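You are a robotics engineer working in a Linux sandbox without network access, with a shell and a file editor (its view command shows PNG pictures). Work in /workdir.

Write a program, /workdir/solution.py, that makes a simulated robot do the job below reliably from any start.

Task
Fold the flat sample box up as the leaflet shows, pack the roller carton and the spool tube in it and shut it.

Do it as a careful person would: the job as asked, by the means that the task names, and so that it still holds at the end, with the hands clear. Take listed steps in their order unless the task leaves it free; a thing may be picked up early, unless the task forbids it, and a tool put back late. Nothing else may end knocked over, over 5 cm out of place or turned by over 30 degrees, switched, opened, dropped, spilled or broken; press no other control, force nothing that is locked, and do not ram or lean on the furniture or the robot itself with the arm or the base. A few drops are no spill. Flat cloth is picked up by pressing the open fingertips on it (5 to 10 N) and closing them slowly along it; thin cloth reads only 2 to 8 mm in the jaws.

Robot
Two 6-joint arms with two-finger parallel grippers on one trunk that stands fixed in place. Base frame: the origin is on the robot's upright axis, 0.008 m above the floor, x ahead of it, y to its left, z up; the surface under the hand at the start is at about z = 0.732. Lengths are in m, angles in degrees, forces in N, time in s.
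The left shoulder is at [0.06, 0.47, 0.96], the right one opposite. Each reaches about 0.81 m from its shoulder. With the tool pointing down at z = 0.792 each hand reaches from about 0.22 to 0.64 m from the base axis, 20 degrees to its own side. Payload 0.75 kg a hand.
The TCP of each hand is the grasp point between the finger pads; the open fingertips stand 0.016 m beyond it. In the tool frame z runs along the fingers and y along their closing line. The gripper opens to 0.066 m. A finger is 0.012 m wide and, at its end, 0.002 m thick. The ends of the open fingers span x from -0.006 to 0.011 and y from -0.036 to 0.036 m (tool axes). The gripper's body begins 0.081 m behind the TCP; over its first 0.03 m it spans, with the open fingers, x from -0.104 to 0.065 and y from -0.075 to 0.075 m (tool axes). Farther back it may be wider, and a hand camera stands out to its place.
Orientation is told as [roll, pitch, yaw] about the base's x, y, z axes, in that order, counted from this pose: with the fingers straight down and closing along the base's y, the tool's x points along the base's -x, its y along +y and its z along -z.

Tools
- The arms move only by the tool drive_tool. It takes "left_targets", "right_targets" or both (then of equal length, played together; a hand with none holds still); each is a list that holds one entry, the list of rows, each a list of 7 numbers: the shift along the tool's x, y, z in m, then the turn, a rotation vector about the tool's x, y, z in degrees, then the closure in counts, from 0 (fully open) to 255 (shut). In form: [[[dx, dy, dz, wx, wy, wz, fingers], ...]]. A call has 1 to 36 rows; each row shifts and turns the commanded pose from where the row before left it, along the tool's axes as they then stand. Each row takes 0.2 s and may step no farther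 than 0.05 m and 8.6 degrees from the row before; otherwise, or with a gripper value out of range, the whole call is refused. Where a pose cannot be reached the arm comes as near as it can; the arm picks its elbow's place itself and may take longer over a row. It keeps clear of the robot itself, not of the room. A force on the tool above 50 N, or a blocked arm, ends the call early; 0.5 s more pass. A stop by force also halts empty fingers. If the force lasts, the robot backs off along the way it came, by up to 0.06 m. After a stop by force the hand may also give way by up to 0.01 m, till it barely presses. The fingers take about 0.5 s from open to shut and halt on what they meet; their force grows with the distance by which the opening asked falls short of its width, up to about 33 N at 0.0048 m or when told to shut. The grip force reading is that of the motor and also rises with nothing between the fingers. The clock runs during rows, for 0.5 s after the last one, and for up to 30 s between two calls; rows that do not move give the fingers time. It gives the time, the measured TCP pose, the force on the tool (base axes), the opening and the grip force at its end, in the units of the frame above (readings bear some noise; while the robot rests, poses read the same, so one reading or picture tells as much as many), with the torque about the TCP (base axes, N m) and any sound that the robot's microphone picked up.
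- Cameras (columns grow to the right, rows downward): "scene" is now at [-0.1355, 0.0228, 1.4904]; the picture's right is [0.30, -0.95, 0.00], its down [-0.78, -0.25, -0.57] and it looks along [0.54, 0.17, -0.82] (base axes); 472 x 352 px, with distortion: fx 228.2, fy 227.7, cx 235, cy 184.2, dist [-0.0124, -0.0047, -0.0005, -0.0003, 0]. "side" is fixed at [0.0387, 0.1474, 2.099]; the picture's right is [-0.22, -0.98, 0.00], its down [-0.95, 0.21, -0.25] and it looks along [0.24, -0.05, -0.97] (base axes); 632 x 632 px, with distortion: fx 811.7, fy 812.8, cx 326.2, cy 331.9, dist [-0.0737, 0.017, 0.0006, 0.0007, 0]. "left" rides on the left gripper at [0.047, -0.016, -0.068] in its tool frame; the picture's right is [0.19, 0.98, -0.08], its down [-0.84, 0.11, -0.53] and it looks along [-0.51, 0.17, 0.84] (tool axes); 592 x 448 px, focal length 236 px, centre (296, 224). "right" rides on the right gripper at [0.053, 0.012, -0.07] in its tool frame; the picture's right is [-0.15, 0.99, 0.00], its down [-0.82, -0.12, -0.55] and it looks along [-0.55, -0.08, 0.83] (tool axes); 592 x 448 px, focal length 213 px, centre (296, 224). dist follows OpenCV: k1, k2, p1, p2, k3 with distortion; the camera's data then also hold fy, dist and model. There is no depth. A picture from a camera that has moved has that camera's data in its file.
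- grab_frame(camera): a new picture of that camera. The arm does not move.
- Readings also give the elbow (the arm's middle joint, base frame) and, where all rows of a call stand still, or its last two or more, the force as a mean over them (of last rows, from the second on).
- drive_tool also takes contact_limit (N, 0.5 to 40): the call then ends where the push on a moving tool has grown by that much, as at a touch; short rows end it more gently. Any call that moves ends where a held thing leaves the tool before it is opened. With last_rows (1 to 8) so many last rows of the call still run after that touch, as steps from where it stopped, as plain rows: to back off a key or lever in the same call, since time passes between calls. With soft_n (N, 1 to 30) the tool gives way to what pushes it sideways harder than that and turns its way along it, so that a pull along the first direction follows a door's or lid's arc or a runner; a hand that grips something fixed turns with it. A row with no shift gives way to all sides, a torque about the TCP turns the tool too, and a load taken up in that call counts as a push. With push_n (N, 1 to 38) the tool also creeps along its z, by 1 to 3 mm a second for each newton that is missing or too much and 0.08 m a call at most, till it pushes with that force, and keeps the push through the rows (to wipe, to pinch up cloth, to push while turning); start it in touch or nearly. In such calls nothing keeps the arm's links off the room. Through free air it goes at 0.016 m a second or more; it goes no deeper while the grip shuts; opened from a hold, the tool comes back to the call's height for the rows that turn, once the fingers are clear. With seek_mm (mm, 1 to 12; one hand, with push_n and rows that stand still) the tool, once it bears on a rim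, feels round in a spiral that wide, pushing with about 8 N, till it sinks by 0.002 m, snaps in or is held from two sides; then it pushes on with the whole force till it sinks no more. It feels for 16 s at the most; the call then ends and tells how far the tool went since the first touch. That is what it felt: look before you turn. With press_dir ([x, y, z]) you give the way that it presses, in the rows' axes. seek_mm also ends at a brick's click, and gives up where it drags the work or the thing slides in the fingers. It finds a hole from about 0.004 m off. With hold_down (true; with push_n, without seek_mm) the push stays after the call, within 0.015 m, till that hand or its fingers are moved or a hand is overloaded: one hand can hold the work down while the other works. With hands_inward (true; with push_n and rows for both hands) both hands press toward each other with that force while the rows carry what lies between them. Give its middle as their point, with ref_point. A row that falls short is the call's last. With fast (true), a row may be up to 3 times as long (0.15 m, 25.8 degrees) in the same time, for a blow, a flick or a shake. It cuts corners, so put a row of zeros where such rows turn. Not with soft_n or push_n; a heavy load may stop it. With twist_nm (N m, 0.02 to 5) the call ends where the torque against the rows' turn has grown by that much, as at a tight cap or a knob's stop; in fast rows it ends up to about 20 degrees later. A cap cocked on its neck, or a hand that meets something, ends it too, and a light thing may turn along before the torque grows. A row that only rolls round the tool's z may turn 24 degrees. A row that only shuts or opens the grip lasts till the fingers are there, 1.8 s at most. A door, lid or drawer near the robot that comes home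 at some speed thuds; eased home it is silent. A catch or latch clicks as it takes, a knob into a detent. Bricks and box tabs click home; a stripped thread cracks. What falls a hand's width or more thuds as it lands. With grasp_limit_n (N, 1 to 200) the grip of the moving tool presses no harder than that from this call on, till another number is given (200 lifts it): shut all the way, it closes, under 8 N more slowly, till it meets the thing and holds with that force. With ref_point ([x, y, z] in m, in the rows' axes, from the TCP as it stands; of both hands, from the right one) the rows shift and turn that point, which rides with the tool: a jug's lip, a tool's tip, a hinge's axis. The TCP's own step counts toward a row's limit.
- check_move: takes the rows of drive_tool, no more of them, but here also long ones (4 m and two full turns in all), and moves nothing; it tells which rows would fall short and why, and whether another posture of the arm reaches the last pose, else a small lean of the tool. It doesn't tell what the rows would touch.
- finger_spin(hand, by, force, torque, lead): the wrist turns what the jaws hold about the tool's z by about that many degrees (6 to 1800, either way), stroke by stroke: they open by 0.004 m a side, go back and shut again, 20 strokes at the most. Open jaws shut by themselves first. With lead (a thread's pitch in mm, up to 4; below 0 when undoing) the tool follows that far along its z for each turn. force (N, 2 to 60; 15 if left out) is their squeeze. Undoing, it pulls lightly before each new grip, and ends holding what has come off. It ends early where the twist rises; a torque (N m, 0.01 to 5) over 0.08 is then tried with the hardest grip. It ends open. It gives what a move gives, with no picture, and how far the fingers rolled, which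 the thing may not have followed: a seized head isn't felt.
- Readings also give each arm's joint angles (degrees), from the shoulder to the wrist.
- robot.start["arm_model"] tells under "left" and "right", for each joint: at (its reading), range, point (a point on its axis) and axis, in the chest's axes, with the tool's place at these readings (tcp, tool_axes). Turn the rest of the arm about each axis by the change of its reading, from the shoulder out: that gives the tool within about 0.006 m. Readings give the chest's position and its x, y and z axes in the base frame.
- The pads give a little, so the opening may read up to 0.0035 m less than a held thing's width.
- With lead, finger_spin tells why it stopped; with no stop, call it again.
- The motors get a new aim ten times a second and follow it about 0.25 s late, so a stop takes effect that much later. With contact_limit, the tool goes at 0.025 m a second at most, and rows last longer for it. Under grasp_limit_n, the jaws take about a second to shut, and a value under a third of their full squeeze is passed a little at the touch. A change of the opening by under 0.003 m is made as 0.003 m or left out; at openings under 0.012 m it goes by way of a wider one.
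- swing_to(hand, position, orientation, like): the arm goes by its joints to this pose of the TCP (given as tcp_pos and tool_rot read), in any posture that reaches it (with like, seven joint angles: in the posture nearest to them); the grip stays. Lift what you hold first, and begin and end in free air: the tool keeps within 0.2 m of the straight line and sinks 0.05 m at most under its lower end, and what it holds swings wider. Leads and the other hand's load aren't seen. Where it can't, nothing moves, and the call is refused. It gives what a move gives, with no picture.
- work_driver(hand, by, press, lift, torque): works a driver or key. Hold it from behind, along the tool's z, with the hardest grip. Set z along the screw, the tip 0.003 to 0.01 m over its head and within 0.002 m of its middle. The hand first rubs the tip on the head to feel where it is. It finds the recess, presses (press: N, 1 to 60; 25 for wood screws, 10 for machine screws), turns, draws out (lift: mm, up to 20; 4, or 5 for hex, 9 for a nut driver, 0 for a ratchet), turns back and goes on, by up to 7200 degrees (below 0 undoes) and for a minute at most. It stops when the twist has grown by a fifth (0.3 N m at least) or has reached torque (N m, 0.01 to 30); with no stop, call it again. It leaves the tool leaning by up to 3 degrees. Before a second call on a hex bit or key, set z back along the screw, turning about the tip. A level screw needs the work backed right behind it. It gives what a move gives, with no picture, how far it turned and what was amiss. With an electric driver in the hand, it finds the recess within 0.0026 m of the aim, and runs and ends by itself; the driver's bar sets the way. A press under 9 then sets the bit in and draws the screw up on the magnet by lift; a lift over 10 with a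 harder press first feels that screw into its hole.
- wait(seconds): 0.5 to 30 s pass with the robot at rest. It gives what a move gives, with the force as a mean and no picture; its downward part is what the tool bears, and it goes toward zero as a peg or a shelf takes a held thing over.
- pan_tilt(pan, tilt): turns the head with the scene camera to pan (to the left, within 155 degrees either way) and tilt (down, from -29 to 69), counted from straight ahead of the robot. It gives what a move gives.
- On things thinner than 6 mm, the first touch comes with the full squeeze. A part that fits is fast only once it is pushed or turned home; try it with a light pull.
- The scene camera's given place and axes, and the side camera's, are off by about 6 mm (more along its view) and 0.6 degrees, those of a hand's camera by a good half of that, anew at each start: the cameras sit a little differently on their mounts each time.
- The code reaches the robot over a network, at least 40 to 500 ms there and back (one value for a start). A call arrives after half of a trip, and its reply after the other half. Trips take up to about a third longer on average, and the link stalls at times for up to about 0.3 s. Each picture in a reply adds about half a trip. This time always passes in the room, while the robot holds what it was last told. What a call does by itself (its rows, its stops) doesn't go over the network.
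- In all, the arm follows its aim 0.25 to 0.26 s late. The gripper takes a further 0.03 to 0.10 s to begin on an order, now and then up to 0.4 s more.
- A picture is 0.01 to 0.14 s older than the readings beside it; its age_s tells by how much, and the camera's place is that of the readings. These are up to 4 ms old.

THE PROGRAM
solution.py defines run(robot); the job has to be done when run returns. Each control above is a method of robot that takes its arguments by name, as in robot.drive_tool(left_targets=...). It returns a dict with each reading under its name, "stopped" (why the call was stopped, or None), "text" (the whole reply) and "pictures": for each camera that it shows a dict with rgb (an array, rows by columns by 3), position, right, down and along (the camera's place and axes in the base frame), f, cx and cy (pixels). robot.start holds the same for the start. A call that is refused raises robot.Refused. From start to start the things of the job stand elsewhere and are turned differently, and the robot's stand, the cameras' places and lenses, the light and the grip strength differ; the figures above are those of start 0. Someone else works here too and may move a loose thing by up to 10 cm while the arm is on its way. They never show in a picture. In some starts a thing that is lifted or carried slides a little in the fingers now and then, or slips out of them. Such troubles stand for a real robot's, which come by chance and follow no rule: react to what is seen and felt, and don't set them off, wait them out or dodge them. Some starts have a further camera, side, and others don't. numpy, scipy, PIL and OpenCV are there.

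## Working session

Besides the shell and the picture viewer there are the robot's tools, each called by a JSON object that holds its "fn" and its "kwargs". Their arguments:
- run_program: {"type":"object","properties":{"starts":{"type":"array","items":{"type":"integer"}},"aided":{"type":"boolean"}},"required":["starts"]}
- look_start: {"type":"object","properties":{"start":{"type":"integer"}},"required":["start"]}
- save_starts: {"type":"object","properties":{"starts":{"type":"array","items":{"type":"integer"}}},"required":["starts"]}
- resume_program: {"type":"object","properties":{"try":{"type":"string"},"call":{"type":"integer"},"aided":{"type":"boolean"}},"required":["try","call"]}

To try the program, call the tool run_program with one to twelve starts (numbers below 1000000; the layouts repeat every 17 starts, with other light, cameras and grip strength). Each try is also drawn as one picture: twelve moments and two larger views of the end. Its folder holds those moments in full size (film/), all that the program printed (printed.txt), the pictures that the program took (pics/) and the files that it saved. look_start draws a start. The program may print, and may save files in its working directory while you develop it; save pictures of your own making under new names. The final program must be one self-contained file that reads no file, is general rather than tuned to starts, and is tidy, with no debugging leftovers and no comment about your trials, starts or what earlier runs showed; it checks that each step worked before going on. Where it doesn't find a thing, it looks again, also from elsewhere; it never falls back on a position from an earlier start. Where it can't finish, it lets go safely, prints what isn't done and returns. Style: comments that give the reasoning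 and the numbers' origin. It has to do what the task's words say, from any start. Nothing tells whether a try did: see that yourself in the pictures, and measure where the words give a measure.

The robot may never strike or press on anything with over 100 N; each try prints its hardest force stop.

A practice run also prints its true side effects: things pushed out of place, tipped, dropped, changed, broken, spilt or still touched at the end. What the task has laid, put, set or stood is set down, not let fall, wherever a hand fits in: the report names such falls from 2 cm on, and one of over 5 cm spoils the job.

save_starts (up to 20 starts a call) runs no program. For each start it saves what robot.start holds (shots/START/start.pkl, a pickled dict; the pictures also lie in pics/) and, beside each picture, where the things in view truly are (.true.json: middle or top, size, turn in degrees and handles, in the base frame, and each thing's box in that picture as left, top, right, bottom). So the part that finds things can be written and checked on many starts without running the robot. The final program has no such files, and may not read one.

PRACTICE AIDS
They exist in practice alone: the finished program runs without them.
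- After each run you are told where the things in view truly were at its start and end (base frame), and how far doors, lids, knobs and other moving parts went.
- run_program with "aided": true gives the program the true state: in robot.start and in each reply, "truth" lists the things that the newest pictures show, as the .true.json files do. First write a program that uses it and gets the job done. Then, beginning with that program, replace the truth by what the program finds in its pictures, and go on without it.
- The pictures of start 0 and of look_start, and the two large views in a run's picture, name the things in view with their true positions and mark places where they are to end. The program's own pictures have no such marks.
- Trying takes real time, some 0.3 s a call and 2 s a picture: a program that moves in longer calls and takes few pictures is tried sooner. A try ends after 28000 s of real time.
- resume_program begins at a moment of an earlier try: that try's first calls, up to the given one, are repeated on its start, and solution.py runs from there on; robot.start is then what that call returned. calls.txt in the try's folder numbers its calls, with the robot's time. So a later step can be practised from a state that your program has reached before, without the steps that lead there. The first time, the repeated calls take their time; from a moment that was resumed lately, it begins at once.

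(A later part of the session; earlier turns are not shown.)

```bash
cd /workdir && cat src/e_look.py
```

```text
# ---------------------------------------------------------------- finding things

ITEMS = {"spool tube": np.array([120, 24, 22]) * MM, "roller carton": np.array([90, 46, 20]) * MM}
# The leaflet is an A3 sheet that leans back on an easel: its corners from the middle of its foot.
LEAFLET = np.array([[0, -210, 0], [0, 210, 0], [135, 210, 265], [135, -210, 265]]) * MM
SHADOW = 0.255           # how far ahead the deck's shadow reaches


def placed(points, place, height):
    """Points of a thing that stands at place = (x, y, yaw)."""
    return points @ rz(place[2]).T + [place[0], place[1], height]


def item_corners(name, roll=0):
    """From the middle of where the item rests, rolled by so many degrees about its length."""
    corners = (brick(*[(-500, 500)] * 3) * ITEMS[name]) @ rx(roll * DEG).T
    return corners - corners[:, 2].min() * EZ


def rim(corners, count, width):
    """Pairs of points to the inside and the outside of a rectangle's edges."""
    share = (np.arange(count)[:, None] + 0.5) / count
    edges = [(a + share * (b - a), unit(corners.mean(0) - (a + b) / 2))
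             for a, b in zip(corners, np.roll(corners, -1, 0))]
    return [np.vstack([p + side * width * inward for p, inward in edges]) for side in (1, -1)]


def clearance(zone, points):
    """How far the nearest of each set of points stays outside the hull of the zone's points."""
    edges = ConvexHull(zone[:, :2]).equations
    return (points[..., :2] @ edges[:, :2].T + edges[:, 2]).max(-1).min(-1)


def climb(score, x, steps, halvings):
    """Compass search for the highest score, along the axes or along the rows of a matrix."""
    x, best = np.array(x, float), score(x)
    steps = np.diag(steps) if np.ndim(steps) == 1 else steps
    for k in range(halvings):
        for _ in range(12):
            before = best
            for step in steps / 2 ** k:
                for near in (x + step, x - step):
                    if (value := score(near)) > best:
                        x, best = near, value
                        break
            if best == before:
                break
    return x, best


class View:
    """The rays of a picture that the robot does not hide, on a grid of every so many pixels."""

    def __init__(self, pic, est):
        self.pic, self.step, self.card = pic, 4 if pic.camera in HANDS else 2, est.card_mask(pic)
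        grid = np.stack(np.meshgrid(*(np.arange(0, n, self.step) for n in pic.size)), -1)
        rays = pic.rays(grid.reshape(-1, 2))
        self.free = np.isinf(solid_hits(est.robot_solids(pic.camera), pic.eye, rays)).reshape(grid.shape[:2])
        self.uv, self.rays = grid[self.free], rays[self.free.ravel()]

    def of(self, image):
        return image[self.uv[:, 1], self.uv[:, 0]]

    def at(self, image, points):
        """The image's values where these points are seen, nan where the robot hides them."""
        u, v = np.moveaxis(np.clip(self.pic.project(points) + 0.5, 0, self.pic.size - 1).astype(int), -1, 0)
        return np.where(self.free[v // self.step, u // self.step], image[v, u], np.nan)

    def on_level(self, height):
        return self.pic.eye + self.rays * ((height - self.pic.eye[2]) / np.minimum(self.rays[:, 2:], -1e-6))

    def find_outline(self, image, outline, height, turns):
        """The place within the arms' reach at which an outline is highest in this image against
        its surroundings, and that contrast (1 at most). outline(width) gives the point pairs."""
        def contrast(xy, turn, pairs):
            inner, outer = (self.at(image, placed(p, (0, 0, turn), height) + np.c_[xy, 0 * xy[:, 0]][:, None])
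                            for p in pairs)
            return np.nan_to_num(np.clip(inner - outer, -1, 1), nan=0.3).mean(1)
        grid, wide = np.mgrid[0.18:0.85:0.016, -0.5:0.6:0.016].reshape(2, -1).T, outline(0.014)
        coarse = [contrast(grid, turn * DEG, wide) for turn in turns]
        found = []
        for k in np.argsort([-c.max() for c in coarse])[:4]:
            place = [*grid[coarse[k].argmax()], turns[k] * DEG]
            fine = [np.vstack(p) for p in zip(*map(outline, (0.003, 0.006, 0.012)))]
            found.append(climb(lambda p: contrast(np.array([p[:2]]), p[2], fine)[0], place, [0.008, 0.008, 4 * DEG], 4))
        return max(found, key=lambda f: f[1])


def card_outline(est, pic, frames, width):
    """Point pairs across the outline of the box so folded, from the middle of its bottom."""
    which, on_card = est.visible_edges(pic, frames, [], np.arange(0, len(EDGE_PANEL), 7))
    p, _, across = est.outline(pic, frames, which[~on_card])
    axes, middle = frames["bottom"]
    return [(p + side * width * across - middle) @ axes for side in (-1, 1)]


def bench_outline(view, blank, beside_blank, height):
    """The edges of what is in view of the bench's top, found by the colour beside the blank."""
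    pic = view.pic
    uv = pic.project(beside_blank[solid_hits([(DECK, 0.01)], pic.eye, beside_blank - pic.eye) > 1])
    warmth, light = (np.median(sample(image, uv)) for image in (pic.warmth, pic.light))
    like = (abs(cv2.blur(pic.warmth, (3, 3)) - warmth) < 0.05) & (abs(pic.light - light) < 0.4)
    cells = np.mgrid[0.1:1:0.01, -0.7:0.7:0.01, height:height:1j][..., 0].transpose(1, 2, 0)
    top = cv2.morphologyEx(np.uint8(view.at(like, cells) == 1), cv2.MORPH_OPEN, np.ones((4, 4)))
    top[clearance(blank, cells[:, :, None]) < 0] = 1
    # The items and the arms cut the top into patches with gaps of less than 0.1 m.
    patches = cv2.connectedComponents(cv2.dilate(top, np.ones((9, 9))))[1] * top
    points = cells[patches == np.bincount(patches[top > 0]).argmax(), :2]
    # Where it runs into the deck's shadow, it is taken to go on under the deck.
    return ConvexHull(np.r_[points, points[abs(points[:, 0] - 0.25) < 0.025] - [0.08, 0]]).equations


class Surveyor(Planner):
    """Keeps track of where the box, the two items, the leaflet and the bench are."""

    def __init__(self, robot):
        super().__init__(robot)
        self.items, self.roll = {}, dict.fromkeys(ITEMS, 0)
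        self.bench_edges, self.locked = None, ()

    def off_bench(self, points):
        return (points[..., :2] @ self.bench_edges[:, :2].T + self.bench_edges[:, 2]).max(-1)

    def view(self, camera):
        return View(self.picture(camera), self.est)

    def corners(self, name):
        return placed(item_corners(name, self.roll[name]), *self.items[name])

    def put_item(self, name, place):
        middle, axes = self.est.box_pose()
        height = self.bench() + CARD * (panel_at(*((place[:2] - middle[:2]) @ axes[:2, :2])) == 0)
        self.items[name] = (place, height)
        self.obstacles[name] = solid(self.corners(name))

    def find_item(self, name, view, in_passing=False):
        """Lays the item's silhouette on its colour and its white label. Gives the share of the
        item that is in view, or 0 if it does not fit anywhere. Seen in passing, it counts only
        if it is well in view and near where it was, as things on the floor have its colours too."""
        pic, height = view.pic, self.bench()
        ground = view.on_level(height + 0.01)
        on_card = np.isfinite(card_hits(self.est.frames(), pic.eye, view.rays).min(0))
        on_bench = (self.off_bench(ground) < -0.015) & np.isinf(
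            solid_hits([(self.obstacles["leaflet"], 0.01)], pic.eye, view.rays))
        if (on_bench & ~on_card).sum() < 50:
            return 0
        warmth, light = view.of(pic.warmth), view.of(pic.light)
        red, yellow = -np.diff(np.log(view.of(pic.rgb) + 4)).T
        warmth, light, yellow, red = (v - np.median(v[on_bench & ~on_card]) for v in (warmth, light, yellow, red))
        card = [np.median(v[on_card]) if on_card.sum() > 50 else usual
                for v, usual in ((warmth, 0.27), (yellow, 0.36), (red, 0.24), (light, 0))]
        # The head camera's few pixels on an item are blurred with their surroundings.
        blue_by, yellow_by, white_by = (0.13, 0.25, 0.3) if pic.camera in HANDS else (0.07, 0.11, 0.15)
        # Card in its own shade is as yellow as the carton, but it is also redder and darker.
        yellow -= card[1] + yellow_by + 2.5 * np.maximum(red - card[2] - 0.06, 0)
        shade = np.interp(light - card[3], (-1.5, 0, 0.5), (-1.5, 0, 0.2)) * on_card
        colours = {"spool tube": warmth < -blue_by, "roller carton": yellow + shade > 0}
        label = (light > white_by) & (warmth < card[0] - 0.08)
        # Near the robot, what is taken for bench may be the brown floor, which has a yellow stripe.
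        kinds = [colours[name], sum(colours.values()) > 0, label, (warmth > 0.15) & ~on_card & (ground[:, 0] > SHADOW)]
        votes = np.array([np.select(kinds, [1, -0.7, white, 0.6], -0.7) for white in (-0.1, 1)]).T
        votes[~on_bench & (warmth > 0.1)] = 0
        # A carton that has fallen may stand on edge or lean on a wall, which shows only from near by.
        rolls = (0, 90, 50, -50) if name == "roller carton" and pic.camera in HANDS else (0,)
        seeds, fits = ground[colours[name] & on_bench, :2], [(0, 0, None, 0)]
        while len(seeds) > 3 and len(fits) < 3 * len(rolls) + 1:
            seed = max(seeds[::1 + len(seeds) // 100], key=lambda s: (np.linalg.norm(seeds - s, axis=1) < 0.04).sum())
            near = np.linalg.norm(ground[:, :2] - seed, axis=1) < 0.15
            fits += [self.fit_item(name, roll, view, view.rays[near], votes[near], seed) for roll in rolls]
            seeds = seeds[np.linalg.norm(seeds - seed, axis=1) > 0.08]
        _, shown, place, roll = max(fits, key=lambda fit: fit[0] * (0.85 if fit[3] else 1))
        if shown and (not in_passing or shown > 0.7 and np.linalg.norm((place - self.items[name][0])[:2]) < 0.13):
            self.roll[name] = roll
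            self.put_item(name, place)
        return shown

    def fit_item(self, name, roll, view, rays, votes, seed):
        """Each ray has two votes: for passing through the item, and for meeting its label there.
        Gives the fit's score, the share in view, the place and the roll."""
        pic, height, corners, size = view.pic, self.bench(), item_corners(name, roll), ITEMS[name]
        planes = solid(item_corners(name) - size[2] / 2 * EZ)

        def covered(place):
            R = rz(place[2]) @ rx(roll * DEG)
            eye, own = (pic.eye - [*place[:2], height + corners[:, 2].mean()]) @ R, rays @ R
            hit = np.flatnonzero(np.isfinite(solid_hits([(planes, 0)], eye, own)))
            face = eye + own[hit] * (math.copysign(size[2] / 2, eye[2]) - eye[2]) / own[hit, 2:]
            return votes[hit, 1 * (abs(face[:, :2]) < size[:2] * [0.43, 0.4]).all(1)]
        starts = [[*placed(np.array([along, 0, 0]), (*seed, turn), 0)[:2], turn]
                  for turn in np.arange(0, 180, 15) * DEG for along in (-0.04, 0, 0.04)]
        starts = sorted(starts + list(self.items.get(name, ())[:1]), key=lambda place: -covered(place).sum())
        place, score = max((climb(lambda p: covered(p).sum(), s, rz(s[2]).T * [[0.012], [0.012], [12 * DEG]], 5)
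                            for s in starts[:4]), key=lambda found: found[1])
        whole = cv2.contourArea(
            cv2.convexHull(np.float32(pic.project(placed(corners, place, height))))) / view.step ** 2
        score, shown = score / whole, len(covered(place)) / whole
        return ((score, shown, place, roll) if shown > 0.36 and score > 0.4 * shown + 0.1 * (1 - shown)
                else (0, 0, None, 0))

    def find_box(self, view, turns, beyond=0.0):
        """Seeks the box all over the bench in a fixed camera's picture: folded as it was, and with
        a raised lid also sprung back or tucked in. This is rough, so it counts only if it finds
        the lid otherwise, or the box beyond that distance from where it was."""
        stands = [{}]
        if self.est.angle("back") > 25:
            stands += [dict(back=48, lid=0), dict(back=48, lid=25), dict(back=88, lid=60)]
        finds = [view.find_outline(view.pic.warmth / 0.15,
                                   functools.partial(card_outline, self.est, view.pic, self.shape(**stand)),
                                   self.est.box_pose()[0][2], turns) + (stand,) for stand in stands]
        place, contrast, stand = max(finds, key=lambda find: find[1])
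        found = contrast > 0.42 and (bool(stand) or np.linalg.norm(wrap(place - self.place()) * [1, 1, 0.12]) > beyond)
        if found:
            self.est.reset(self.est.at["place"], place, [0.012, 0.012, 3 * DEG])
            for crease, angle in stand.items():
                self.est.expect(crease, angle, 10)
        return found

    def area_votes(self, view):
        """Rays that pass near the box, and for each, +1 if it meets card and -1 if not."""
        vote = 2 * view.of(view.card) - 1
        vote[(self.off_bench(view.on_level(self.bench())) > 0) & (vote > 0)] = 0.1       # the floor is brown too
        vote[np.isfinite(solid_hits([(s, 0.004) for s in self.obstacles.values()], view.pic.eye, view.rays))] = 0
        near = np.linalg.norm(np.cross(unit(view.rays), self.est.box_pose()[0] - view.pic.eye), axis=1) < 0.38
        keep = np.flatnonzero(near & (vote != 0))[::3]
        return view.pic.eye, view.rays[keep], vote[keep]

    def edge_votes(self, view, frames):
        """By panel, how many of its edge samples lie on an edge in the picture, and how many do not."""
        est, pic = self.est, view.pic
        est.place_camera(pic)
        which, on_card = est.visible_edges(pic, frames, [], np.flatnonzero(EDGE_PANEL))
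        p, _, across = est.outline(pic, frames, which)
        uv = pic.project(p)
        found = est.edge_strength(pic, view.card, uv, unit(pic.project(p + 1e-4 * across) - uv + 1e-9),
                                  np.array([-0.4, 0, 0.4]) * view.step, on_card).max(1) > 0.35
        # Card before card, or in the deck's shadow, often shows no edge, and shadows show false
        # ones. A crease has samples from both of its panels.
        weight = np.where(on_card | (p[:, 0] < SHADOW), 0.35, 1) / (1 + (EDGE_CREASE[which] >= 0))
        weight *= np.isfinite(view.at(view.card, p))
        return np.array([np.bincount(EDGE_PANEL[which], weight * (found == kind), len(NAMES)) for kind in (1, 0)])

    def area_score(self, areas):
        frames = self.est.frames()
        return sum(vote[np.isfinite(card_hits(frames, eye, rays).min(0))].sum() for eye, rays, vote in areas)

    def match_silhouettes(self, areas, creases):
        """Finds the box's place and these creases' angles roughly, however wrong they were."""
        est = self.est
        i = np.array([*est.at["place"], *(est.at[c] for c in creases)])
        before, steps = est.x[i], np.array([0.016, 0.016] + [6 * DEG] * (1 + len(creases)))

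        def score(x):
            est.x[i] = x
            return self.area_score(areas) - 2 * np.log1p(((x - before) / steps) ** 2).sum()
        x, _ = climb(score, before, steps, 2)
        for k in range(3, len(x)):
            x = max([x] + [np.r_[x[:k], a * DEG, x[k + 1:]] for a in range(0, 111, 10)], key=score)
        est.reset(i, climb(score, x, steps / 2, 2)[0], np.maximum(np.sqrt(est.P[i, i]), steps / 3))

    def make_out(self, views, least=0.6):
        """Fits the box. An edge fit finds only what is near, so where edges disagree it is begun
        again from other places and angles; such a fit is kept only if it is clearly better."""
        est, areas = self.est, [self.area_votes(view) for view in views]
        est.loosen_box()
        for crease in self.locked:
            est.expect(crease, 89.5, 1.5)
        x0, P0, creases, fits = est.x.copy(), est.P.copy(), est.at["creases"], []
        unsure = [c for c in CREASES if est.doubt(c) > 5]

        def fit(handicap=0):
            agree = self.try_fit(views, 0)
            found, missed = np.stack([self.edge_votes(view, est.frames()) for view in views], 1)
            surprise = np.log1p((est.x - x0)[creases] ** 2 / (P0[creases, creases] + (3 * DEG) ** 2)).sum()
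            wrong = [NAMES[k] for k in np.flatnonzero((missed > 4 + 0.25 * found).any(0))]
            fits.append((self.area_score(areas) + (0.5 * found - missed).sum() - 6 * surprise - handicap,
                         est.x, est.P, agree, [c for c in CREASES if any(hangs_on(panel, c) for panel in wrong)]))
            est.x, est.P = x0.copy(), P0.copy()
            return max(fits, key=lambda f: f[0])[1:]
        x, P, agree, wrong = fit()
        for widen in (lambda: self.match_silhouettes(areas, unsure), lambda: est.loosen_box(20)):
            if agree < 0.75:
                widen()
                x, P, agree, wrong = fit(10)
        for crease, turn in itertools.product(CREASES, (-15, 15, -40, 40)):
            base = x if agree > 0.6 else x0
            if crease in wrong and crease not in self.locked and -20 < base[est.at[crease]] / DEG + turn < 115:
                est.x[est.at["place"]], est.x[creases] = base[est.at["place"]], base[creases]
                for c in wrong:
                    if hangs_on(c, crease):
                        est.expect(c, base[est.at[c]] / DEG + turn if c == crease else x0[est.at[c]] / DEG, 8)
                x, P, agree, wrong = fit(10)
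        est.x, est.P = (x, P) if agree > least else (x0, P0)
        return agree > least

    def try_fit(self, views, least=0.6):
        """Fits the edges in the pictures and gives the share of them that agree. If that is too
        small, it takes the fit back and gives 0."""
        est = self.est
        before = (est.x.copy(), est.P.copy())
        shares, counts = np.array([est.fit(view.pic) for view in views]).T
        agree = shares @ counts / max(counts.sum(), 1)
        if agree < least:
            est.x, est.P = before
        return agree * (agree >= least)

    def look(self, *cameras, doubt=2.5):
        """A last correction from close by, of about so many mm. Such a picture may show too little
        of the box to fit it, so the head camera has the say on whether the box is still there."""
        before = self.est.box_pose()[0]
        views = [self.view(camera) for camera in cameras]
        self.est.loosen_box(doubt)
        seen = self.try_fit(views)
        if not seen:
            scene = self.view("scene")
            seen = self.try_fit([scene], 0.7) or self.make_out([scene, *views]) or self.make_out([scene], 0.5)
        if not seen or np.linalg.norm(self.est.box_pose()[0] - before) > (10 + 3 * doubt) * MM:
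            raise Stuck("the box is not where it was")

    def viewpoint(self, hand, target, distance, lean, heading, spin):
        """The pose that has the target in the half of the hand's picture that the fingers leave free."""
        away = math.atan2(*(target - SHOULDER[hand])[1::-1]) + heading * DEG
        axes = rz(away) @ ry(-lean * DEG) @ rz(spin * DEG - away) @ DOWN
        sight = axes[:, 2]
        axes = axes @ ry(12 * DEG)
        return Pose(target - distance * sight - axes @ self.est.mount[hand][0], axes, OPEN)

    def go_and_view(self, hand, target, distance=0.29, lean=15, spin=None):
        """Takes the hand's camera to where it sees the target about as asked."""
        def pose(_, farther, *way):
            return self.viewpoint(hand, target, distance + farther, *way)

        def dislike(_, farther, its_lean, heading, its_spin):
            turn = abs(math.sin(its_spin * DEG)) if spin is None else abs(wrap((its_spin - spin) * DEG))
            return 2 * farther + abs(its_lean - lean) / 150 + abs(heading) / 400 + 0.2 * turn + 0.08 * np.linalg.norm(
                rotvec(self.aim(hand).axes.T @ rz(its_spin * DEG) @ DOWN))
        self.travel(hand, pose(*self.choose(
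            "look from above",
            itertools.product([hand], (0, 0.06), (0, 15, 30, 45, 55), (0, -40, 40), range(0, 360, 30)),
            lambda *way: [(pose(*way), self.est.frames())], (), [self.aim(other(hand))], dislike)))
        return self.view(hand)

    def inspect(self, hand, y=-20, leans=(15, 0, 35)):
        """Finds the box and its crease angles anew, from above this place on its middle line."""
        est = self.est
        for lean in leans:
            middle, axes = est.box_pose()
            height = max(0.02, (card_points(est.frames())[:, 2].max() - middle[2]) / 3)
            views = [self.go_and_view(hand, middle + axes @ [0, y * MM, height], lean=lean), self.view("scene")]
            if self.make_out(views):
                return
            if not any(self.aim(h).push.any() for h in HANDS):
                self.find_box(views[1], self.place()[2] / DEG + np.arange(-42, 43, 6), 0.03)
        raise Stuck("the box cannot be made out")

    def calibrate(self, hand, ways):
        """Looks at the flat blank from several sides, which tells the arm's errors."""
        self.take_turn(hand)
        fingers_seen = False
        for way in ways:
            middle, axes = self.est.box_pose()
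            view = self.go_and_view(hand, middle + axes[:, 1] * (0.04 if hand == "left" else -0.07), *way)
            fingers_seen = fingers_seen or self.est.fit_fingers(view.pic)
            if not self.try_fit([self.view("scene")]):
                self.inspect(hand)
            else:
                self.try_fit([view])

    def survey(self):
        """With the hands drawn back, the head camera shows all that is on the bench."""
        for hand in HANDS:
            self.swing(hand, PARKED[hand])
        for pan in (0, -25, 25):
            self.call("pan_tilt", pan=pan, tilt=55)
            self.call("wait", seconds=1)
            view = self.view("scene")
            if self.find_box(view, range(-180, 180, 6)) and self.try_fit([view]):
                break
        else:
            raise Stuck("the flat box is not to be seen")
        view = View(view.pic, self.est)
        foot, _ = view.find_outline(
            view.pic.light / 0.4, functools.partial(rim, LEAFLET, 10), self.bench(), range(-90, 91, 6))
        self.obstacles["leaflet"] = solid(placed(np.r_[LEAFLET, LEAFLET[:2] + [0.19, 0, 0]], foot, self.bench()))
        beside = placed(card_outline(self.est, view.pic, self.shape(), 0.025)[1], self.place(), self.bench())
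        self.bench_edges = bench_outline(view, placed(EDGE_POINT, self.place(), 0), beside, self.bench())
        self.calibrate("left", [(0.32, 15, 0), (0.24, 30, -60), (0.22, 15, 30)])
        for name in ITEMS:
            self.locate(name)

    def locate(self, name):
        """Seeks an item with the head camera, and failing that with a hand's, all over the bench."""
        self.park(self.busy)
        self.take_turn("left")
        if self.find_item(name, self.view("scene")):
            return
        spots = [self.items[name][0][:2]] if name in self.items else []
        for spot in spots + [self.place()[:2], (0.28, 0.22), (0.52, 0.22), (0.4, 0.42), (0.26, 0), (0.58, 0)]:
            if any(self.find_item(name, view()) for view in (
                    lambda: self.go_and_view("left", np.array([*spot, self.bench()])), lambda: self.view("scene"))):
                return
        raise Stuck("the " + name + " is not to be seen")
```

```bash
cd /workdir && cat src/b_vision.py
```

```text
# ---------------------------------------------------------------- pictures

class Picture:
    """One camera picture with its lens. The pose is the given one until it is corrected."""

    def __init__(self, camera, data):
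        self.camera = camera
        self.rgb = cv2.GaussianBlur(data["rgb"].astype(np.float32), (0, 0), 0.8)
        self.size = np.array(self.rgb.shape[1::-1])
        self.focal = np.array([data["f"], data.get("fy", data["f"])])
        self.centre = np.array([data["cx"], data["cy"]]) - 0.5
        self.dist = np.array(data.get("dist", np.zeros(5)), float)
        u, _, v = np.linalg.svd(np.array([data["right"], data["down"], data["along"]]).T)
        self.given = (np.array(data["position"], float), u @ v)
        self.eye, self.axes = self.given
        red, blue = self.rgb[..., 0], self.rgb[..., 2]
        self.warmth = (red - blue) / (red + blue + 12)     # hardly changed by shade
        self.brown = (red - 0.8 * blue) / 25               # linear, so that blur does not shift an edge
        self.light = np.log(self.rgb.sum(-1) + 20)

    def project(self, points):
        d = (points - self.eye) @ self.axes
        xy = d[..., :2] / np.maximum(d[..., 2:], 1e-3)
        if self.dist.any():
            k1, k2, p1, p2, k3 = self.dist
            x, y = xy[..., 0], xy[..., 1]
            r2 = np.minimum(x * x + y * y, 3.0)
            k = 1 + r2 * (k1 + r2 * (k2 + r2 * k3))
            xy = np.stack([x * k + 2 * p1 * x * y + p2 * (r2 + 2 * x * x),
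                           y * k + p1 * (r2 + 2 * y * y) + 2 * p2 * x * y], -1)
        return xy * self.focal + self.centre

    def shows(self, points, margin=2):
        uv = self.project(points)
        ahead = (points - self.eye) @ self.axes[:, 2] > 0.015
        return ahead & (uv > margin).all(-1) & (uv < self.size - 1 - margin).all(-1)

    def rays(self, uv):
        lens = np.array([[self.focal[0], 0, self.centre[0]], [0, self.focal[1], self.centre[1]], [0, 0, 1]])
        xy = cv2.undistortPoints(uv[:, None].astype(float), lens, self.dist)[:, 0]
        return np.c_[xy, np.ones(len(xy))] @ self.axes.T


def sample(image, uv):
    return map_coordinates(image, [uv[..., 1], uv[..., 0]], order=1, mode="nearest")


def card_hits(frames, eye, rays):
    """For each panel and ray, the multiple of the ray at which it meets the panel (or inf)."""
    hits = np.full((len(NAMES), len(rays)), np.inf)
    for number, name in enumerate(NAMES):
        R, t = frames[name]
        o, d = (eye - t) @ R, rays @ R
        k = -o[2] / np.where(abs(d[:, 2]) < 1e-9, 1e-9, d[:, 2])
        meets = (k > 0) & (panel_at(o[0] + k * d[:, 0], o[1] + k * d[:, 1]) == number)
        hits[number, meets] = k[meets]
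    return hits


def solid_hits(solids, eye, rays):
    """The multiple of each ray at which it first enters one of the (planes, margin) solids."""
    first = np.full(len(rays), np.inf)
    for planes, margin in solids:
        gap = planes[:, :3] @ eye + planes[:, 3] - margin
        if gap.max() < 0:
            continue                   # the eye is inside this one
        rate = rays @ planes[:, :3].T
        k = -gap / np.where(abs(rate) < 1e-12, 1e-12, rate)
        enter = np.where(rate < 0, k, 0).max(1)
        leave = np.where(rate >= 0, k, np.inf).min(1)
        first = np.where(enter < leave, np.minimum(first, enter), first)
    return first


DECK = solid(brick((-300, 170), (-600, 600), (790, 833)))     # seen in the head camera


# ---------------------------------------------------------------- the estimate

class Estimate:
    """One Kalman filter over all that the pictures can tell: the arms' errors, the cameras'
    mounts, the box's pose and its crease angles. The blank itself is the calibration target."""

    # What the fitted arm model leaves unexplained at any one pose.
    REST = np.array([1.0 * MM] * 3 + [0.25 * DEG] * 3)

    def __init__(self, start):
        # Spreads follow the robot's description: some degrees in the wrist, some mm in the rest.
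        arm = np.r_[np.array([1, 1, 1, 2.5, 2.5, 2.5, 0.5, 0.7, 1.2, 1.2, 0.7]) * DEG,
                    [6 * MM] * 3, [0.5 * DEG] * 2]
        blocks = {"box": [0.02, 0.02, 0.012, 1e-4, 1e-4, 5 * DEG], "creases": [1e-4] * len(CREASES)}
        for hand in HANDS:
            blocks[hand + " arm"] = arm
            blocks[hand + " rest"] = self.REST
            blocks[hand] = [3 * MM, 3 * MM, 7 * MM] + [0.4 * DEG] * 3
        blocks["scene"] = [6 * MM, 6 * MM, 12 * MM] + [0.7 * DEG] * 3
        ends = np.cumsum([len(b) for b in blocks.values()])
        self.at = {k: np.arange(e - len(b), e) for (k, b), e in zip(blocks.items(), ends)}
        self.at.update({c: self.at["creases"][i] for i, c in enumerate(CREASES)}, place=self.at["box"][[0, 1, 5]])
        self.x = np.zeros(ends[-1])
        self.x[self.at["box"][:3]] = 0.4, 0, 0.74      # somewhere ahead, at about the bench's told height
        self.P = np.diag(np.concatenate(list(blocks.values())) ** 2)
        self.card_warmth = {}
        self.joints, self.opening, self.mount = {}, {}, {}
        self.take_readings(start)
        for hand in HANDS:
            tip, R = forward(hand, self.joints[hand])[:2]
            eye, axes = Picture(hand, start["pictures"][hand]).given
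            self.mount[hand] = ((eye - tip) @ R, R.T @ axes)

    def take_readings(self, reply):
        for hand in HANDS:
            R = Rotation.from_euler("xyz", reply[hand + "_tool_rot"], degrees=True).as_matrix() @ DOWN
            self.move_arm(hand, inverse(hand, reply[hand + "_tcp_pos"] + TIP * R[:, 2], R))
            self.opening[hand] = reply[hand + "_gripper_width"]

    def move_arm(self, hand, q):
        """The unexplained rest belongs to a posture, so it fades as the joints turn."""
        keep = math.exp(-np.linalg.norm(wrap(q - self.joints.get(hand, q))) / (60 * DEG))
        i = self.at[hand + " rest"]
        self.x[i] *= keep
        self.P[i] *= keep
        self.P[:, i] *= keep
        self.P[i, i] += (1 - keep ** 2) * self.REST ** 2
        self.joints[hand] = q

    def hand_pose(self, hand, q=None, slopes=False):
        """Where the fingertips truly are at these joint readings."""
        q = self.joints[hand] if q is None else q
        a, rest = self.x[self.at[hand + " arm"]], self.x[self.at[hand + " rest"]]
        load = weight_torques(hand, q)
        true = q + a[:6] + np.r_[0, a[6:11]] * load
        tip, R = forward(hand, true)[:2]
        lean, arm = rot([a[14], a[15], 0]), tip - SHOULDER[hand]
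        pose = (SHOULDER[hand] + lean @ arm + a[11:14] + rest[:3], rot(rest[3:]) @ lean @ R)
        if not slopes:
            return pose
        J, A = jacobian(hand, true), np.zeros((6, len(self.x)))
        A[:, self.at[hand + " arm"]] = np.c_[J, (J * load)[:, 1:], np.eye(6)[:, :3],
                                             np.r_[np.cross(EX, arm), EX], np.r_[np.cross(EY, arm), EY]]
        A[:, self.at[hand + " rest"]] = np.eye(6)
        return (*pose, A)

    def joints_for(self, hand, tip, R, rounds=3):
        """The joint readings at which the fingertips truly have this pose."""
        aim, axes = np.array(tip, float), R
        for _ in range(rounds):
            p, Q = self.hand_pose(hand, inverse(hand, aim, axes))
            aim, axes = aim + np.clip(tip - p, -0.03, 0.03), R @ Q.T @ axes
        return inverse(hand, aim, axes)

    def place_camera(self, pic):
        """Corrects the picture's pose; returns that pose's slopes by the state."""
        A = np.zeros((6, len(self.x)))
        eye, axes = pic.given
        if pic.camera in HANDS:
            tip, R, A = self.hand_pose(pic.camera, slopes=True)
            offset, turn = self.mount[pic.camera]
            eye, axes = tip + R @ offset, R @ turn
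            A[:3] += np.cross(A[3:].T, eye - tip).T
        i = self.at[pic.camera]
        pic.eye, pic.axes = eye + axes @ self.x[i[:3]], axes @ rot(self.x[i[3:]])
        A[:3, i[:3]] = A[3:, i[3:]] = axes
        return A

    def box_pose(self):
        b = self.x[self.at["box"]]
        return b[:3], rot([b[3], b[4], 0]) @ rz(b[5])

    def angles(self):
        return dict(zip(CREASES, self.x[self.at["creases"]]))

    def angle(self, crease):
        return self.x[self.at[crease]] / DEG

    def doubt(self, crease):
        return math.sqrt(self.P[self.at[crease], self.at[crease]]) / DEG

    def frames(self):
        return folded(self.angles(), *self.box_pose())

    def reset(self, i, value, spread):
        self.x[i] = value
        self.P[i] = 0
        self.P[:, i] = 0
        self.P[i, i] = np.square(spread)

    def expect(self, crease, degrees, spread):
        self.reset(self.at[crease], degrees * DEG, spread * DEG)

    def loosen_box(self, doubt=2.5):
        """Any touch may have shifted the box, by about so many mm, and bent creases creep."""
        i, creases = self.at["place"], self.at["creases"]
        self.P[i, i] += np.square([doubt * MM, doubt * MM, 0.8 * math.sqrt(doubt) * DEG])
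        floor = np.where(self.x[creases] > 4 * DEG, 2.5 * DEG, 0.8 * DEG) ** 2
        self.P[creases, creases] = np.maximum(self.P[creases, creases], floor)

    def robot_solids(self, camera):
        solids = [(DECK, 0.01)]
        for hand in HANDS:
            tip, R = self.hand_pose(hand)
            # Of its own hand, a camera sees only the fingers.
            count, margin = (4, 1.5 * MM) if hand == camera else (None, 6 * MM)
            solids += [(solid(tip + part @ R.T), margin) for part in hand_parts(self.opening[hand])[:count]]
            points = forward(hand, self.joints[hand])[3]
            cube = brick(*[(-40, 40)] * 3)
            solids += [(solid(np.vstack([points[k] + cube, points[k + 1] + cube])), 0) for k in (1, 2)]
        return solids

    def outline(self, pic, frames, which):
        """The chosen edge samples as this camera sees them: place, way along and way out.
        Where the cut face is turned to the camera, the outline is the card's far rim."""
        R = np.array([frames[n][0] for n in NAMES])[EDGE_PANEL[which]]
        t = np.array([frames[n][1] for n in NAMES])[EDGE_PANEL[which]]
        p = t + np.einsum("nij,nj->ni", R, EDGE_POINT[which])
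        out, face = np.einsum("nij,nj->ni", R, EDGE_NORMAL[which]), R[:, :, 2]
        view = pic.eye - p
        rim = -np.sign((view * face).sum(1) * (view * out).sum(1))
        p = p + rim[:, None] * face * CARD / 2
        along = np.cross(face, out)
        across = unit(np.cross(along, pic.eye - p) + 1e-12)
        across *= np.where((across * out).sum(1) < 0, -1, 1)[:, None]
        return p, along, across

    def visible_edges(self, pic, frames, solids, which):
        """Those of the edge samples that are in plain view, and whether card lies behind them."""
        bend = np.array([frames[c][0][:, 2] @ frames[PANELS[c][0]][0][:, 2] for c in CREASES] + [0])
        which = which[bend[EDGE_CREASE[which]] < math.cos(35 * DEG)]
        p, _, across = self.outline(pic, frames, which)
        rays = p - pic.eye
        far = np.linalg.norm(rays, axis=1)
        beside = across * (3 * far / pic.focal[0])[:, None]
        seen = pic.shows(p, 4)
        for shift in (-beside, beside):
            hits = card_hits(frames, pic.eye, rays + shift)
            hits[EDGE_PANEL[which], np.arange(len(which))] = np.inf
            seen &= hits.min(0) > 1 - (5 * MM + 6 * far / pic.focal[0]) / far
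            seen &= solid_hits(solids, pic.eye, rays + shift) > 1
        on_card = np.isfinite(hits.min(0))
        return which[seen], on_card[seen]

    def card_mask(self, pic):
        """1 on card, 0 elsewhere. The bench is 0.19 to 0.38 less warm than the card under any
        light, the black hands and the white leaflet lie between, the yellow carton far above."""
        card = self.card_warmth.get(pic.camera)
        low, high = (0.085, 0.5) if card is None else (card - 0.12, card + 0.22)
        return np.clip(np.minimum(pic.warmth - low, high - pic.warmth) / 0.06 + 0.5, 0, 1)

    def edge_strength(self, pic, mask, uv, normal, steps, on_card):
        """How much like the expected edge the picture is, at these steps along each normal."""
        at = uv[:, None] + steps[None, :, None] * normal[:, None]

        def across(image, pixels):
            return sample(image, at - pixels * normal[:, None]), sample(image, at + pixels * normal[:, None])
        inside, outside = across(mask, 2.0)
        warm = np.subtract(*across(pic.brown, 1.0))
        shade = np.subtract(*across(pic.light, 1.0))
        # Before the white leaflet, card is no browner, but it is much darker.
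        dark = np.subtract(*across(pic.rgb[..., 2], 1.0)) / -30 * (np.subtract(*across(pic.light, 2.5)) < -0.2)
        free = inside * (1 - 0.8 * outside) * np.maximum(warm, dark).clip(0)
        return np.where(on_card[:, None], inside * outside * abs(shade) / 0.1, free)

    def fit(self, pic):
        """Draws the model's edges onto those of the picture. The measurements are trusted more
        from round to round, and each is sought only as far off as the estimate is unsure."""
        x0, information = self.x.copy(), np.linalg.inv(self.P)
        P, mask = self.P, self.card_mask(pic)
        for turn, slack in enumerate((40, 20, 10, 5, 2, 0, 0)):
            A = self.place_camera(pic)
            frames = self.frames()
            if turn in (0, 2, 4):
                which, on_card = self.visible_edges(pic, frames, self.robot_solids(pic.camera),
                                                    np.arange(len(EDGE_PANEL)))
                if len(which) < 10:
                    self.x = x0
                    return 0.0, 0
            p, along, across = self.outline(pic, frames, which)
            uv = pic.project(p)
            slope = np.stack([(pic.project(p + 1e-5 * e) - uv) / 1e-5 for e in np.eye(3)], -1)
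            normal = unit(np.einsum("nij,nj->ni", slope, along)[:, ::-1] * [1, -1] + 1e-9)
            normal *= np.sign(np.einsum("ni,nij,nj->n", normal, slope, across))[:, None]
            g = np.einsum("ni,nij->nj", normal, slope)
            J = -np.c_[g, np.cross(p - pic.eye, g)] @ A
            J[:, self.at["box"]] = np.c_[g, np.cross(p - frames["bottom"][1], g)]
            for k, crease in enumerate(CREASES):
                (R, t), (_, at, out, _) = frames[crease], PANELS[crease]
                J[:, self.at[crease]] = (np.cross(p - t - R @ at, g) @ R @ np.cross(out, EZ)
                                         * HANGS[EDGE_PANEL[which], k])
            own = np.hypot(0.5, 0.4 * MM * np.linalg.norm(g, axis=1)) * np.where(on_card, 1.6, 1)
            unsure = np.minimum(np.sqrt(((J @ P) * J).sum(1) + 4 * own ** 2), 25)
            steps = np.arange(-1, 1.001, 1 / 50) * max(2.5 * unsure.max(), 8)
            strength = self.edge_strength(pic, mask, uv, normal, steps, on_card)
            peak = (strength >= np.roll(strength, 1, 1)) & (strength > np.roll(strength, -1, 1))
            score = np.minimum(strength, 1) * peak * np.exp(-0.5 * (steps / (1.5 * unsure[:, None])) ** 2)
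            best = score[:, 1:-1].argmax(1) + 1
            a, b, c = (strength[np.arange(len(best)), best + k] for k in (-1, 0, 1))
            miss = steps[best] + (steps[1] - steps[0]) * np.clip(
                0.5 * (a - c) / np.minimum(a - 2 * b + c, -1e-6), -1, 1)
            found = (b > 0.35) & (abs(miss) < 3 * unsure)
            trust = found * np.minimum(b, 1) / ((2.5 * own) ** 2 + slack ** 2)
            change = np.zeros(len(x0))
            for shrink in (1, 0.6, 0.35):
                scale = np.maximum(shrink * unsure, 1.5 * own)
                w = trust / (1 + ((miss - J @ change) / scale) ** 2) ** 2
                P = np.linalg.inv(information + (J.T * w) @ J)
                change = P @ (J.T @ (w * miss) + information @ (x0 - self.x))
            self.x = self.x + change
        agree = found & (abs(miss - J @ change) < 3 * own)
        self.P = (P + P.T) / 2
        self.place_camera(pic)
        free = agree & ~on_card
        if free.sum() > 40 and pic.camera not in self.card_warmth:
            self.card_warmth[pic.camera] = float(np.median(sample(pic.warmth, (uv - 4 * normal)[free])))
        return free.sum() / max((~on_card).sum(), 1), (~on_card).sum()

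    def fit_fingers(self, pic):
        """The open fingers' outline in their own camera tells how that sits on its bracket."""
        i = self.at[pic.camera]
        offset, turn = self.mount[pic.camera]
        share = np.linspace(0.12, 0.88, 8)[:, None]
        ends = [finger_end(side, self.opening[pic.camera]) for side in (1, -1)]
        rims = [(e[a] + share * (e[b] - e[a]), e[b] - e[a], e.mean(0))
                for e in ends for a, b in ((0, 2), (0, 4), (3, 7))]
        p, along, middle = (np.vstack([np.broadcast_to(r[k], (8, 3)) for r in rims]) for k in range(3))

        def seen(m, points):
            pic.eye, pic.axes = offset + turn @ m[:3], turn @ rot(m[3:])
            return pic.project(points)
        uv = seen(self.x[i], p)
        normal = unit((seen(self.x[i], p + 0.01 * along) - uv)[:, ::-1] * [1, -1])
        normal *= np.sign(((uv - seen(self.x[i], middle)) * normal).sum(1))[:, None]
        red = np.log(pic.rgb[..., 0] + 10)

        def step_up(at, n):
            return sample(red, at + 1.5 * n) - sample(red, at - 1.5 * n)
        # The bracket may be 10 mm off, which is many pixels this near: search before fitting.
        tries = np.random.default_rng(0).multivariate_normal(self.x[i], 1.5 * self.P[np.ix_(i, i)], 3000)
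        m = max(tries, key=lambda m: np.clip(step_up(seen(m, p), 2 * normal), 0, 0.5).sum())
        for reach in (6, 3, 2):
            uv, steps = seen(m, p), np.arange(-reach, reach, 0.1)
            rise = step_up(uv[:, None] + steps[:, None] * normal[:, None], normal[:, None])
            rise *= sample(pic.rgb[..., 0], uv[:, None] + steps[:, None] * normal[:, None]) + 10
            miss = steps[rise.argmax(1)]
            w = (rise.max(1) > 25) / (1 + (2 * miss / reach) ** 2) ** 2 / 1.5 ** 2
            J = np.zeros((len(p), len(self.x)))
            J[:, i] = np.array([((seen(m + 1e-5 * e, p) - uv) * normal).sum(1) / 1e-5 for e in np.eye(6)]).T
            P = np.linalg.inv(np.linalg.inv(self.P) + (J.T * w) @ J)
            x = self.x + P @ J.T @ (w * (miss + J[:, i] @ (m - self.x[i])))
            m = x[i]
        good = ((rise.max(1) > 25) & (abs(miss) < 1.2)).reshape(2, -1).mean(1).min() > 0.6
        if good:
            self.x, self.P = x, (P + P.T) / 2
        self.place_camera(pic)
        return good

    def attach(self, pic):
        """A hand's picture carries that arm's newest reading in its camera's place."""
        if pic.camera in HANDS:
            offset, turn = self.mount[pic.camera]
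            R = pic.given[1] @ turn.T
            self.move_arm(pic.camera, inverse(pic.camera, pic.given[0] - R @ offset, R))
        self.place_camera(pic)
```

```bash
cd /workdir && cat dev/dbg.py; cat dev/full.py; ls dev
```

```text
def overlay(est, pic, text='', scale=1):
    im = np.clip(255 * (pic.rgb[..., ::-1] / 255) ** 0.75, 0, 255).astype(np.uint8).copy()
    which, agree, on_card = getattr(est, 'agreed', (np.zeros(0, int), [], []))
    uv = pic.project(est.outline(pic, est.frames(), which)[0])
    if pic.camera not in HANDS:
        c = pic.project(est.box_pose()[0] + [0, 0, .03]); r = 0.3 * pic.focal[0] / np.linalg.norm(pic.eye - est.box_pose()[0]); k = 296 / r
        im = cv2.warpAffine(im, np.array([[k, 0, 296 - k * c[0]], [0, k, 224 - k * c[1]]]), (592, 448), flags=cv2.INTER_CUBIC); uv = (uv - c) * k + [296, 224]
    for q, a, c in zip(uv, agree, on_card):
        cv2.circle(im, tuple(np.round(q * 4).astype(int)), 4, ((255, 255, 0) if c else (0, 255, 0)) if a else ((255, 0, 255) if c else (0, 0, 255)), -1, cv2.LINE_AA, 2)
    if pic.camera in HANDS: im = im[::-1, ::-1].copy()
    cv2.putText(im, text, (4, 18), 0, 0.6, (0, 255, 255), 2)
    return im


import pickle, os, sys, traceback
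class Dev:
    more = False; log = []; calls = 0; out = None; n = 0; keys = None
def say(*a):
    if Dev.out is None: Dev.out = open('out.txt', 'w')
    print(*a, file=Dev.out, flush=True)
def f1(v, k=1): return '[' + ' '.join('%.1f' % (x * k) for x in v) + ']'
SHORT = {'left side': 'side+', 'right side': 'side-', 'left front ear': 'front ear+', 'right front ear': 'front ear-', 'left back ear': 'back ear+', 'right back ear': 'back ear-', 'front wall': 'front', 'wall top': 'top', 'inner wall': 'inner', 'back wall': 'back', 'lid': 'lid', 'lid flap': 'flap', 'left lid wing': 'wing+', 'right lid wing': 'wing-'}
def true_angles(r): return {SHORT[t['name'][16:]]: t['now'] for t in r.get('truth', []) if 'now' in t}
def truth_line(r):
    b = [t for t in r.get('truth', []) if t['name'] == 'flat sample box']
    a = ' '.join('%s=%.0f' % (k.replace('ront ear', 'e').replace('ack ear', 'e'), v) for k, v in sorted(true_angles(r).items()) if abs(v) >= 1)
    return ('box %s %.0f t%.0f ' % (f1(b[0]['centre'], 1000).replace('.0', ''), (b[0]['yaw'] + 360) % 360 - 180, b[0]['tilt']) if b else '') + a
def short(k): return k.replace('ront ear', 'e').replace('ack ear', 'e')
_call = Rig.call
def dev_call(self, tool, **kw):
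    try: r = _call(self, tool, **kw)
    except self.robot.Refused as e:
        Dev.calls += Dev.count_refused; say('REFUSED', tool, str(e)[:200]); raise
    Dev.calls += 1
    Dev.log.append((Dev.calls, tool, {h: (a.command.copy(), a.wanted.copy(), a.way.copy()) for h, a in self.arms.items()}, r, pickle.dumps(dev_pack(self)) if tool == 'grab_frame' else None))
    Dev.truth = {**Dev.truth, **true_angles(r)}
    for t in r.get('truth', []):
        if 'centre' in t: Dev.things[t['name']] = t
    if tool in ('drive_tool', 'swing_to', 'wait'):
        s = '%d %s t%.0f' % (Dev.calls, tool[:2], r['t'])
        for h in HANDS:
            if h + '_targets' in kw or kw.get('hand') == h:
                o, R = self.est.box_pose()
                s += ' %s b%s e%s F%s w%.1f' % (h[0].upper(), f1((self.tip(h) - o) @ R, 1000), f1((self.tip(h) - self.aim(h).tip) @ R, 1000), f1(r.get(h + '_mean force', r[h + '_force']) @ R), r[h + '_gripper_width'] * 1000)
                if Dev.more: s += ' T%s g%.0f' % (f1(np.array(r[h + '_torque']) @ R, 10), r[h + '_grasp_force'])
        ex = {k: v for k, v in r.items() if v and not k.startswith(('left_', 'right_', 'left joints', 'right joints', 'chest', 'head')) and k not in ('t', 'text', 'truth', 'pictures', 'stops so far') and not k.startswith('stopped in')}
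        if 'held thing' in str(ex.get('stopped')): s += ' LEFT' + ex.pop('stopped')[14:17]
        tl = truth_line(r)
        ta = {k: round(v) for k, v in true_angles(r).items()}; old = Dev.keys or ('', {}); bx = tl[:tl.find(' ', tl.find(' t') + 1)] if tl.startswith('box') else ''
        ch = ' '.join('%s=%d' % (short(k), v) for k, v in sorted(ta.items()) if abs(v - old[1].get(k, 0)) >= 3)
        num = lambda b: np.array([float(x) for x in re.findall(r'-?\d+', b)])
        if bx and old[0] and (abs(num(bx) - num(old[0])) < [3, 3, 2, 2, 2]).all(): bx = old[0]
        say(s, bx if bx != old[0] else '', ch, ex or ''); Dev.keys = (bx or old[0], {**old[1], **{k: v for k, v in ta.items() if abs(v - old[1].get(k, 0)) >= 3}})
    return r
Rig.call = dev_call; Dev.truth = {}; Dev.things = {}; Dev.count_refused = 0
_fit = Estimate.fit
def dev_fit(self, pic):
    self.agreed = (np.zeros(0, int), [], [])
    f = _fit(self, pic)
    if Dev.calls:
        b = self.x[self.at['box']]; t = Dev.things.get('flat sample box')
        say('   fit', pic.camera, '%.2f' % f[0], f1(b[:3] - (t['centre'] if t else 0), 1000), '%.1f' % (wrap(b[5] - ((t['yaw'] - 180) * DEG if t else 0)) / DEG),
            ' '.join('%s=%.0f(%.0f)' % (short(c), self.angle(c), v) for c, v in sorted(Dev.truth.items()) if abs(self.angle(c) - v) > 4) if t else
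            '| ' + ' '.join('%s=%.0f' % (short(c), self.angle(c)) for c in CREASES if abs(self.angle(c)) > 4))
        cv2.imwrite('o%03d_%s.jpg' % (pic.number, pic.camera), overlay(self, pic, '%d %s %.2f' % (pic.number, pic.camera, f[0])))
    return f
Estimate.fit = dev_fit
_picture = Rig.picture
def dev_picture(self, camera):
    pic = _picture(self, camera); pic.number = Dev.calls
    return pic
Rig.picture = dev_picture
_find_item = Surveyor.find_item
def dev_find_item(self, name, view, in_passing=0):
    least = 0.7
    if in_passing:
        ok = _find_item(self, name, view, True); t = Dev.things.get(name); e = self.items[name][0][:2] - t["centre"][:2] if t else [0]
        if ok > least and np.linalg.norm(e) > 0.012: say("  OTHER", name, ok, f1(e, 1000))
        return ok
    Dev.scores = []; ok = _find_item(self, name, view); t = Dev.things.get(name); p = self.items.get(name, [np.zeros(3)])[0]
    say('  item', Dev.calls, name[:5], view.pic.camera, '%.2f' % ok if ok else False, f1(p[:2] - (t['centre'][:2] if t else 0), 1000), '%.0f' % (wrap(2 * (p[2] - (t['yaw'] * DEG if t else 0))) / 2 / DEG), 'roll %d(%s)' % (self.roll[name], t and t.get('tilt')), ' '.join('%.2f' % s for s in Dev.scores))
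    pic = view.pic; im = np.clip(255 * (pic.rgb[..., ::-1] / 255) ** 0.75, 0, 255).astype(np.uint8).copy()
    if name in self.items: cv2.polylines(im, [cv2.convexHull(np.int32(pic.project(self.corners(name)).clip(-3000, 3000)))], True, (0, 255, 0) if ok else (0, 0, 255))
    im = cv2.resize(im[::-1, ::-1] if pic.camera in HANDS else im, (592, 448)); cv2.putText(im, '%d %s' % (pic.number, name), (4, 18), 0, 0.6, (0, 255, 255), 2)
    cv2.imwrite('o%03d_%s.jpg' % (pic.number, pic.camera), im)
    return ok
Surveyor.find_item = dev_find_item
_fit_item = Surveyor.fit_item
def dev_fit_item(*a):
    f = _fit_item(*a); Dev.scores.append(f[0]); return f
Surveyor.fit_item = dev_fit_item
CLASSES = ('Arm', 'Pose', 'Estimate', 'Job')
def dev_pack(o):
    if type(o).__name__ in CLASSES: return ('@', type(o).__name__, dev_pack({k: v for k, v in o.__dict__.items() if k != 'robot'}))
    if isinstance(o, dict): return {k: dev_pack(v) for k, v in o.items()}
    if isinstance(o, list): return [dev_pack(v) for v in o]
    return o
def dev_unpack(o):
    if isinstance(o, tuple) and len(o) == 3 and isinstance(o[0], str) and o[0] == '@':
        x = object.__new__(globals()[o[1]]); x.__dict__.update(dev_unpack(o[2])); return x
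    if isinstance(o, dict): return {k: dev_unpack(v) for k, v in o.items()}
    if isinstance(o, list): return [dev_unpack(v) for v in o]
    return o
def checkpoint(rig, name):
    r = rig.call('wait', seconds=0.5)
    pickle.dump((np.array(r['left_tcp_pos'] + r['right_tcp_pos'] + [r['t'] / 1000]), Dev.calls, name, dev_pack(rig), Dev.truth, Dev.things), open('/workdir/ck/%s_%d.pkl' % (os.path.basename(os.getcwd()), Dev.calls), 'wb'))
    say('CHECKPOINT', name, os.path.basename(os.getcwd()), Dev.calls, 't%.0f' % r['t'])
def restore(robot):
    import glob
    r = robot.start
    if r['t'] == 0: return Job(robot), 0
    k = np.array(r['left_tcp_pos'] + r['right_tcp_pos'] + [r['t'] / 1000])
    best = min((pickle.load(open(f, 'rb')) for f in sorted(glob.glob('/workdir/ck/*_%s_*.pkl' % os.path.basename(os.getcwd()).split('_')[1]))[::-1]), key=lambda c: np.linalg.norm(c[0] - k))
    rig = dev_unpack(best[3]); rig.robot = robot; rig.__dict__.setdefault('locked', ()); rig.__dict__.setdefault('packed_at', None); rig.__dict__.setdefault('roll', dict.fromkeys(ITEMS, 0)); rig.__dict__.setdefault('overbent', []); rig.__dict__.setdefault('misses', 0); best[2] > 7 and not rig.locked and rig.set_locked(); Dev.calls = best[1]; Dev.truth, Dev.things = best[4:]; say('restored', best[1], best[2], '%.4f' % np.linalg.norm(best[0] - k))
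    return rig, best[2]
def snap(rig, *cams):
    for c in cams:
        pic = rig.picture(c); rig.est.agreed = (np.zeros(0, int), [], [])
        cv2.imwrite('o%03d_%s.jpg' % (Dev.calls, c), overlay(rig.est, pic, '%d %s' % (Dev.calls, c)))
_choose = Planner.choose
def dev_choose(self, what, options, path_of, touched=(), partner=(), dislike=None, limit=2.5):
    import time; t0 = time.process_time(); options = list(options)
    try: o = _choose(self, what, options, path_of, touched, partner, dislike, limit); bad = None
    except Stuck as e: o = _choose(self, what, options, path_of, touched, partner, dislike, 1e12); bad = e
    m = {}
    for p, f in path_of(*o):
        for n, v in self.margins(o[0], p, f, touched, partner): m[n] = min(m.get(n, 99), v)
    low = ' '.join('%s=%.0f' % nv for nv in m.items() if nv[1] < 15)
    if not what.startswith(('move the', 'look from')) or min(m.values()) < 5: say('  plan', what, *(x if isinstance(x, (str, tuple, dict, type(None))) else '%g' % round(float(x), 3) for x in o), '|', low, '%.0fs' % (time.process_time() - t0))
    if bad: raise bad
    return o
Planner.choose = dev_choose
_let_go = Job.let_go
def dev_let_go(self):
    e = sys.exc_info()
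    if e[1]: say('MISHAP', Dev.calls, str(e[1])[:150], '@', '>'.join(f.name for f in traceback.extract_tb(e[2])[1:] if not f.name.startswith(('dev_', '<'))))
    Dev.mishaps += bool(e[1])
    if Dev.mishaps > Dev.allowed: raise SystemError('mishap')
    _let_go(self)
Job.let_go = dev_let_go; Dev.mishaps = 0; Dev.allowed = 99; Dev.until = 99
def run(robot):
    job, at = restore(robot)
    try:
        for number, (name, step) in list(enumerate(job.steps()))[at:Dev.until]:
            say('STEP', number, name)
            mishap = job.attempt(step)
            if mishap: say('FAILED', mishap); print('FAILED', number); return
            checkpoint(job, number + 1)
        job.let_go(); job.call('wait', seconds=30); job.call('wait', seconds=30); job.picture('scene')
        say('DONE', Dev.mishaps, ' '.join('%s=%.0f' % (c, Dev.truth.get(c, 0)) for c in ('back', 'lid', 'flap', 'wing+', 'wing-', 'top', 'inner'))); print('DONE')
    except Exception as e: say('EXC', traceback.format_exc()[-30 if isinstance(e, SystemError) else -700:]); print("EXC")
    finally: pickle.dump(Dev.log, open('log.pkl', 'wb'))
def restore_log(robot, name, call):
    """state at the picture that follows this call"""
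    log = pickle.load(open('/workdir/runs/%s/log.pkl' % name, 'rb'))
    for e in log:
        if e[0] <= call:
            Dev.truth = {**Dev.truth, **true_angles(e[3])}
            for t in e[3].get('truth', []):
                if 'centre' in t: Dev.things[t['name']] = t
    rig = dev_unpack(pickle.loads([e for e in log if e[0] == call + 1][0][4])); rig.robot = robot; Dev.calls = call
    return rig
_find_outline = View.find_outline
def dev_find_outline(self, *a):
    r = _find_outline(self, *a); return r
View.find_outline = dev_find_outline
Dev.allowed = 4
base.py
dbg.py
dbg_old.py
drop.py
drop.txt
e1.py
e10.py
e11.py
e12.py
e13.py
e2.py
e20.py
e21.py
e22.py
e3.py
e4.py
e5.py
e6.py
e7.py
e8.py
e9.py
full.py
sides.py
```

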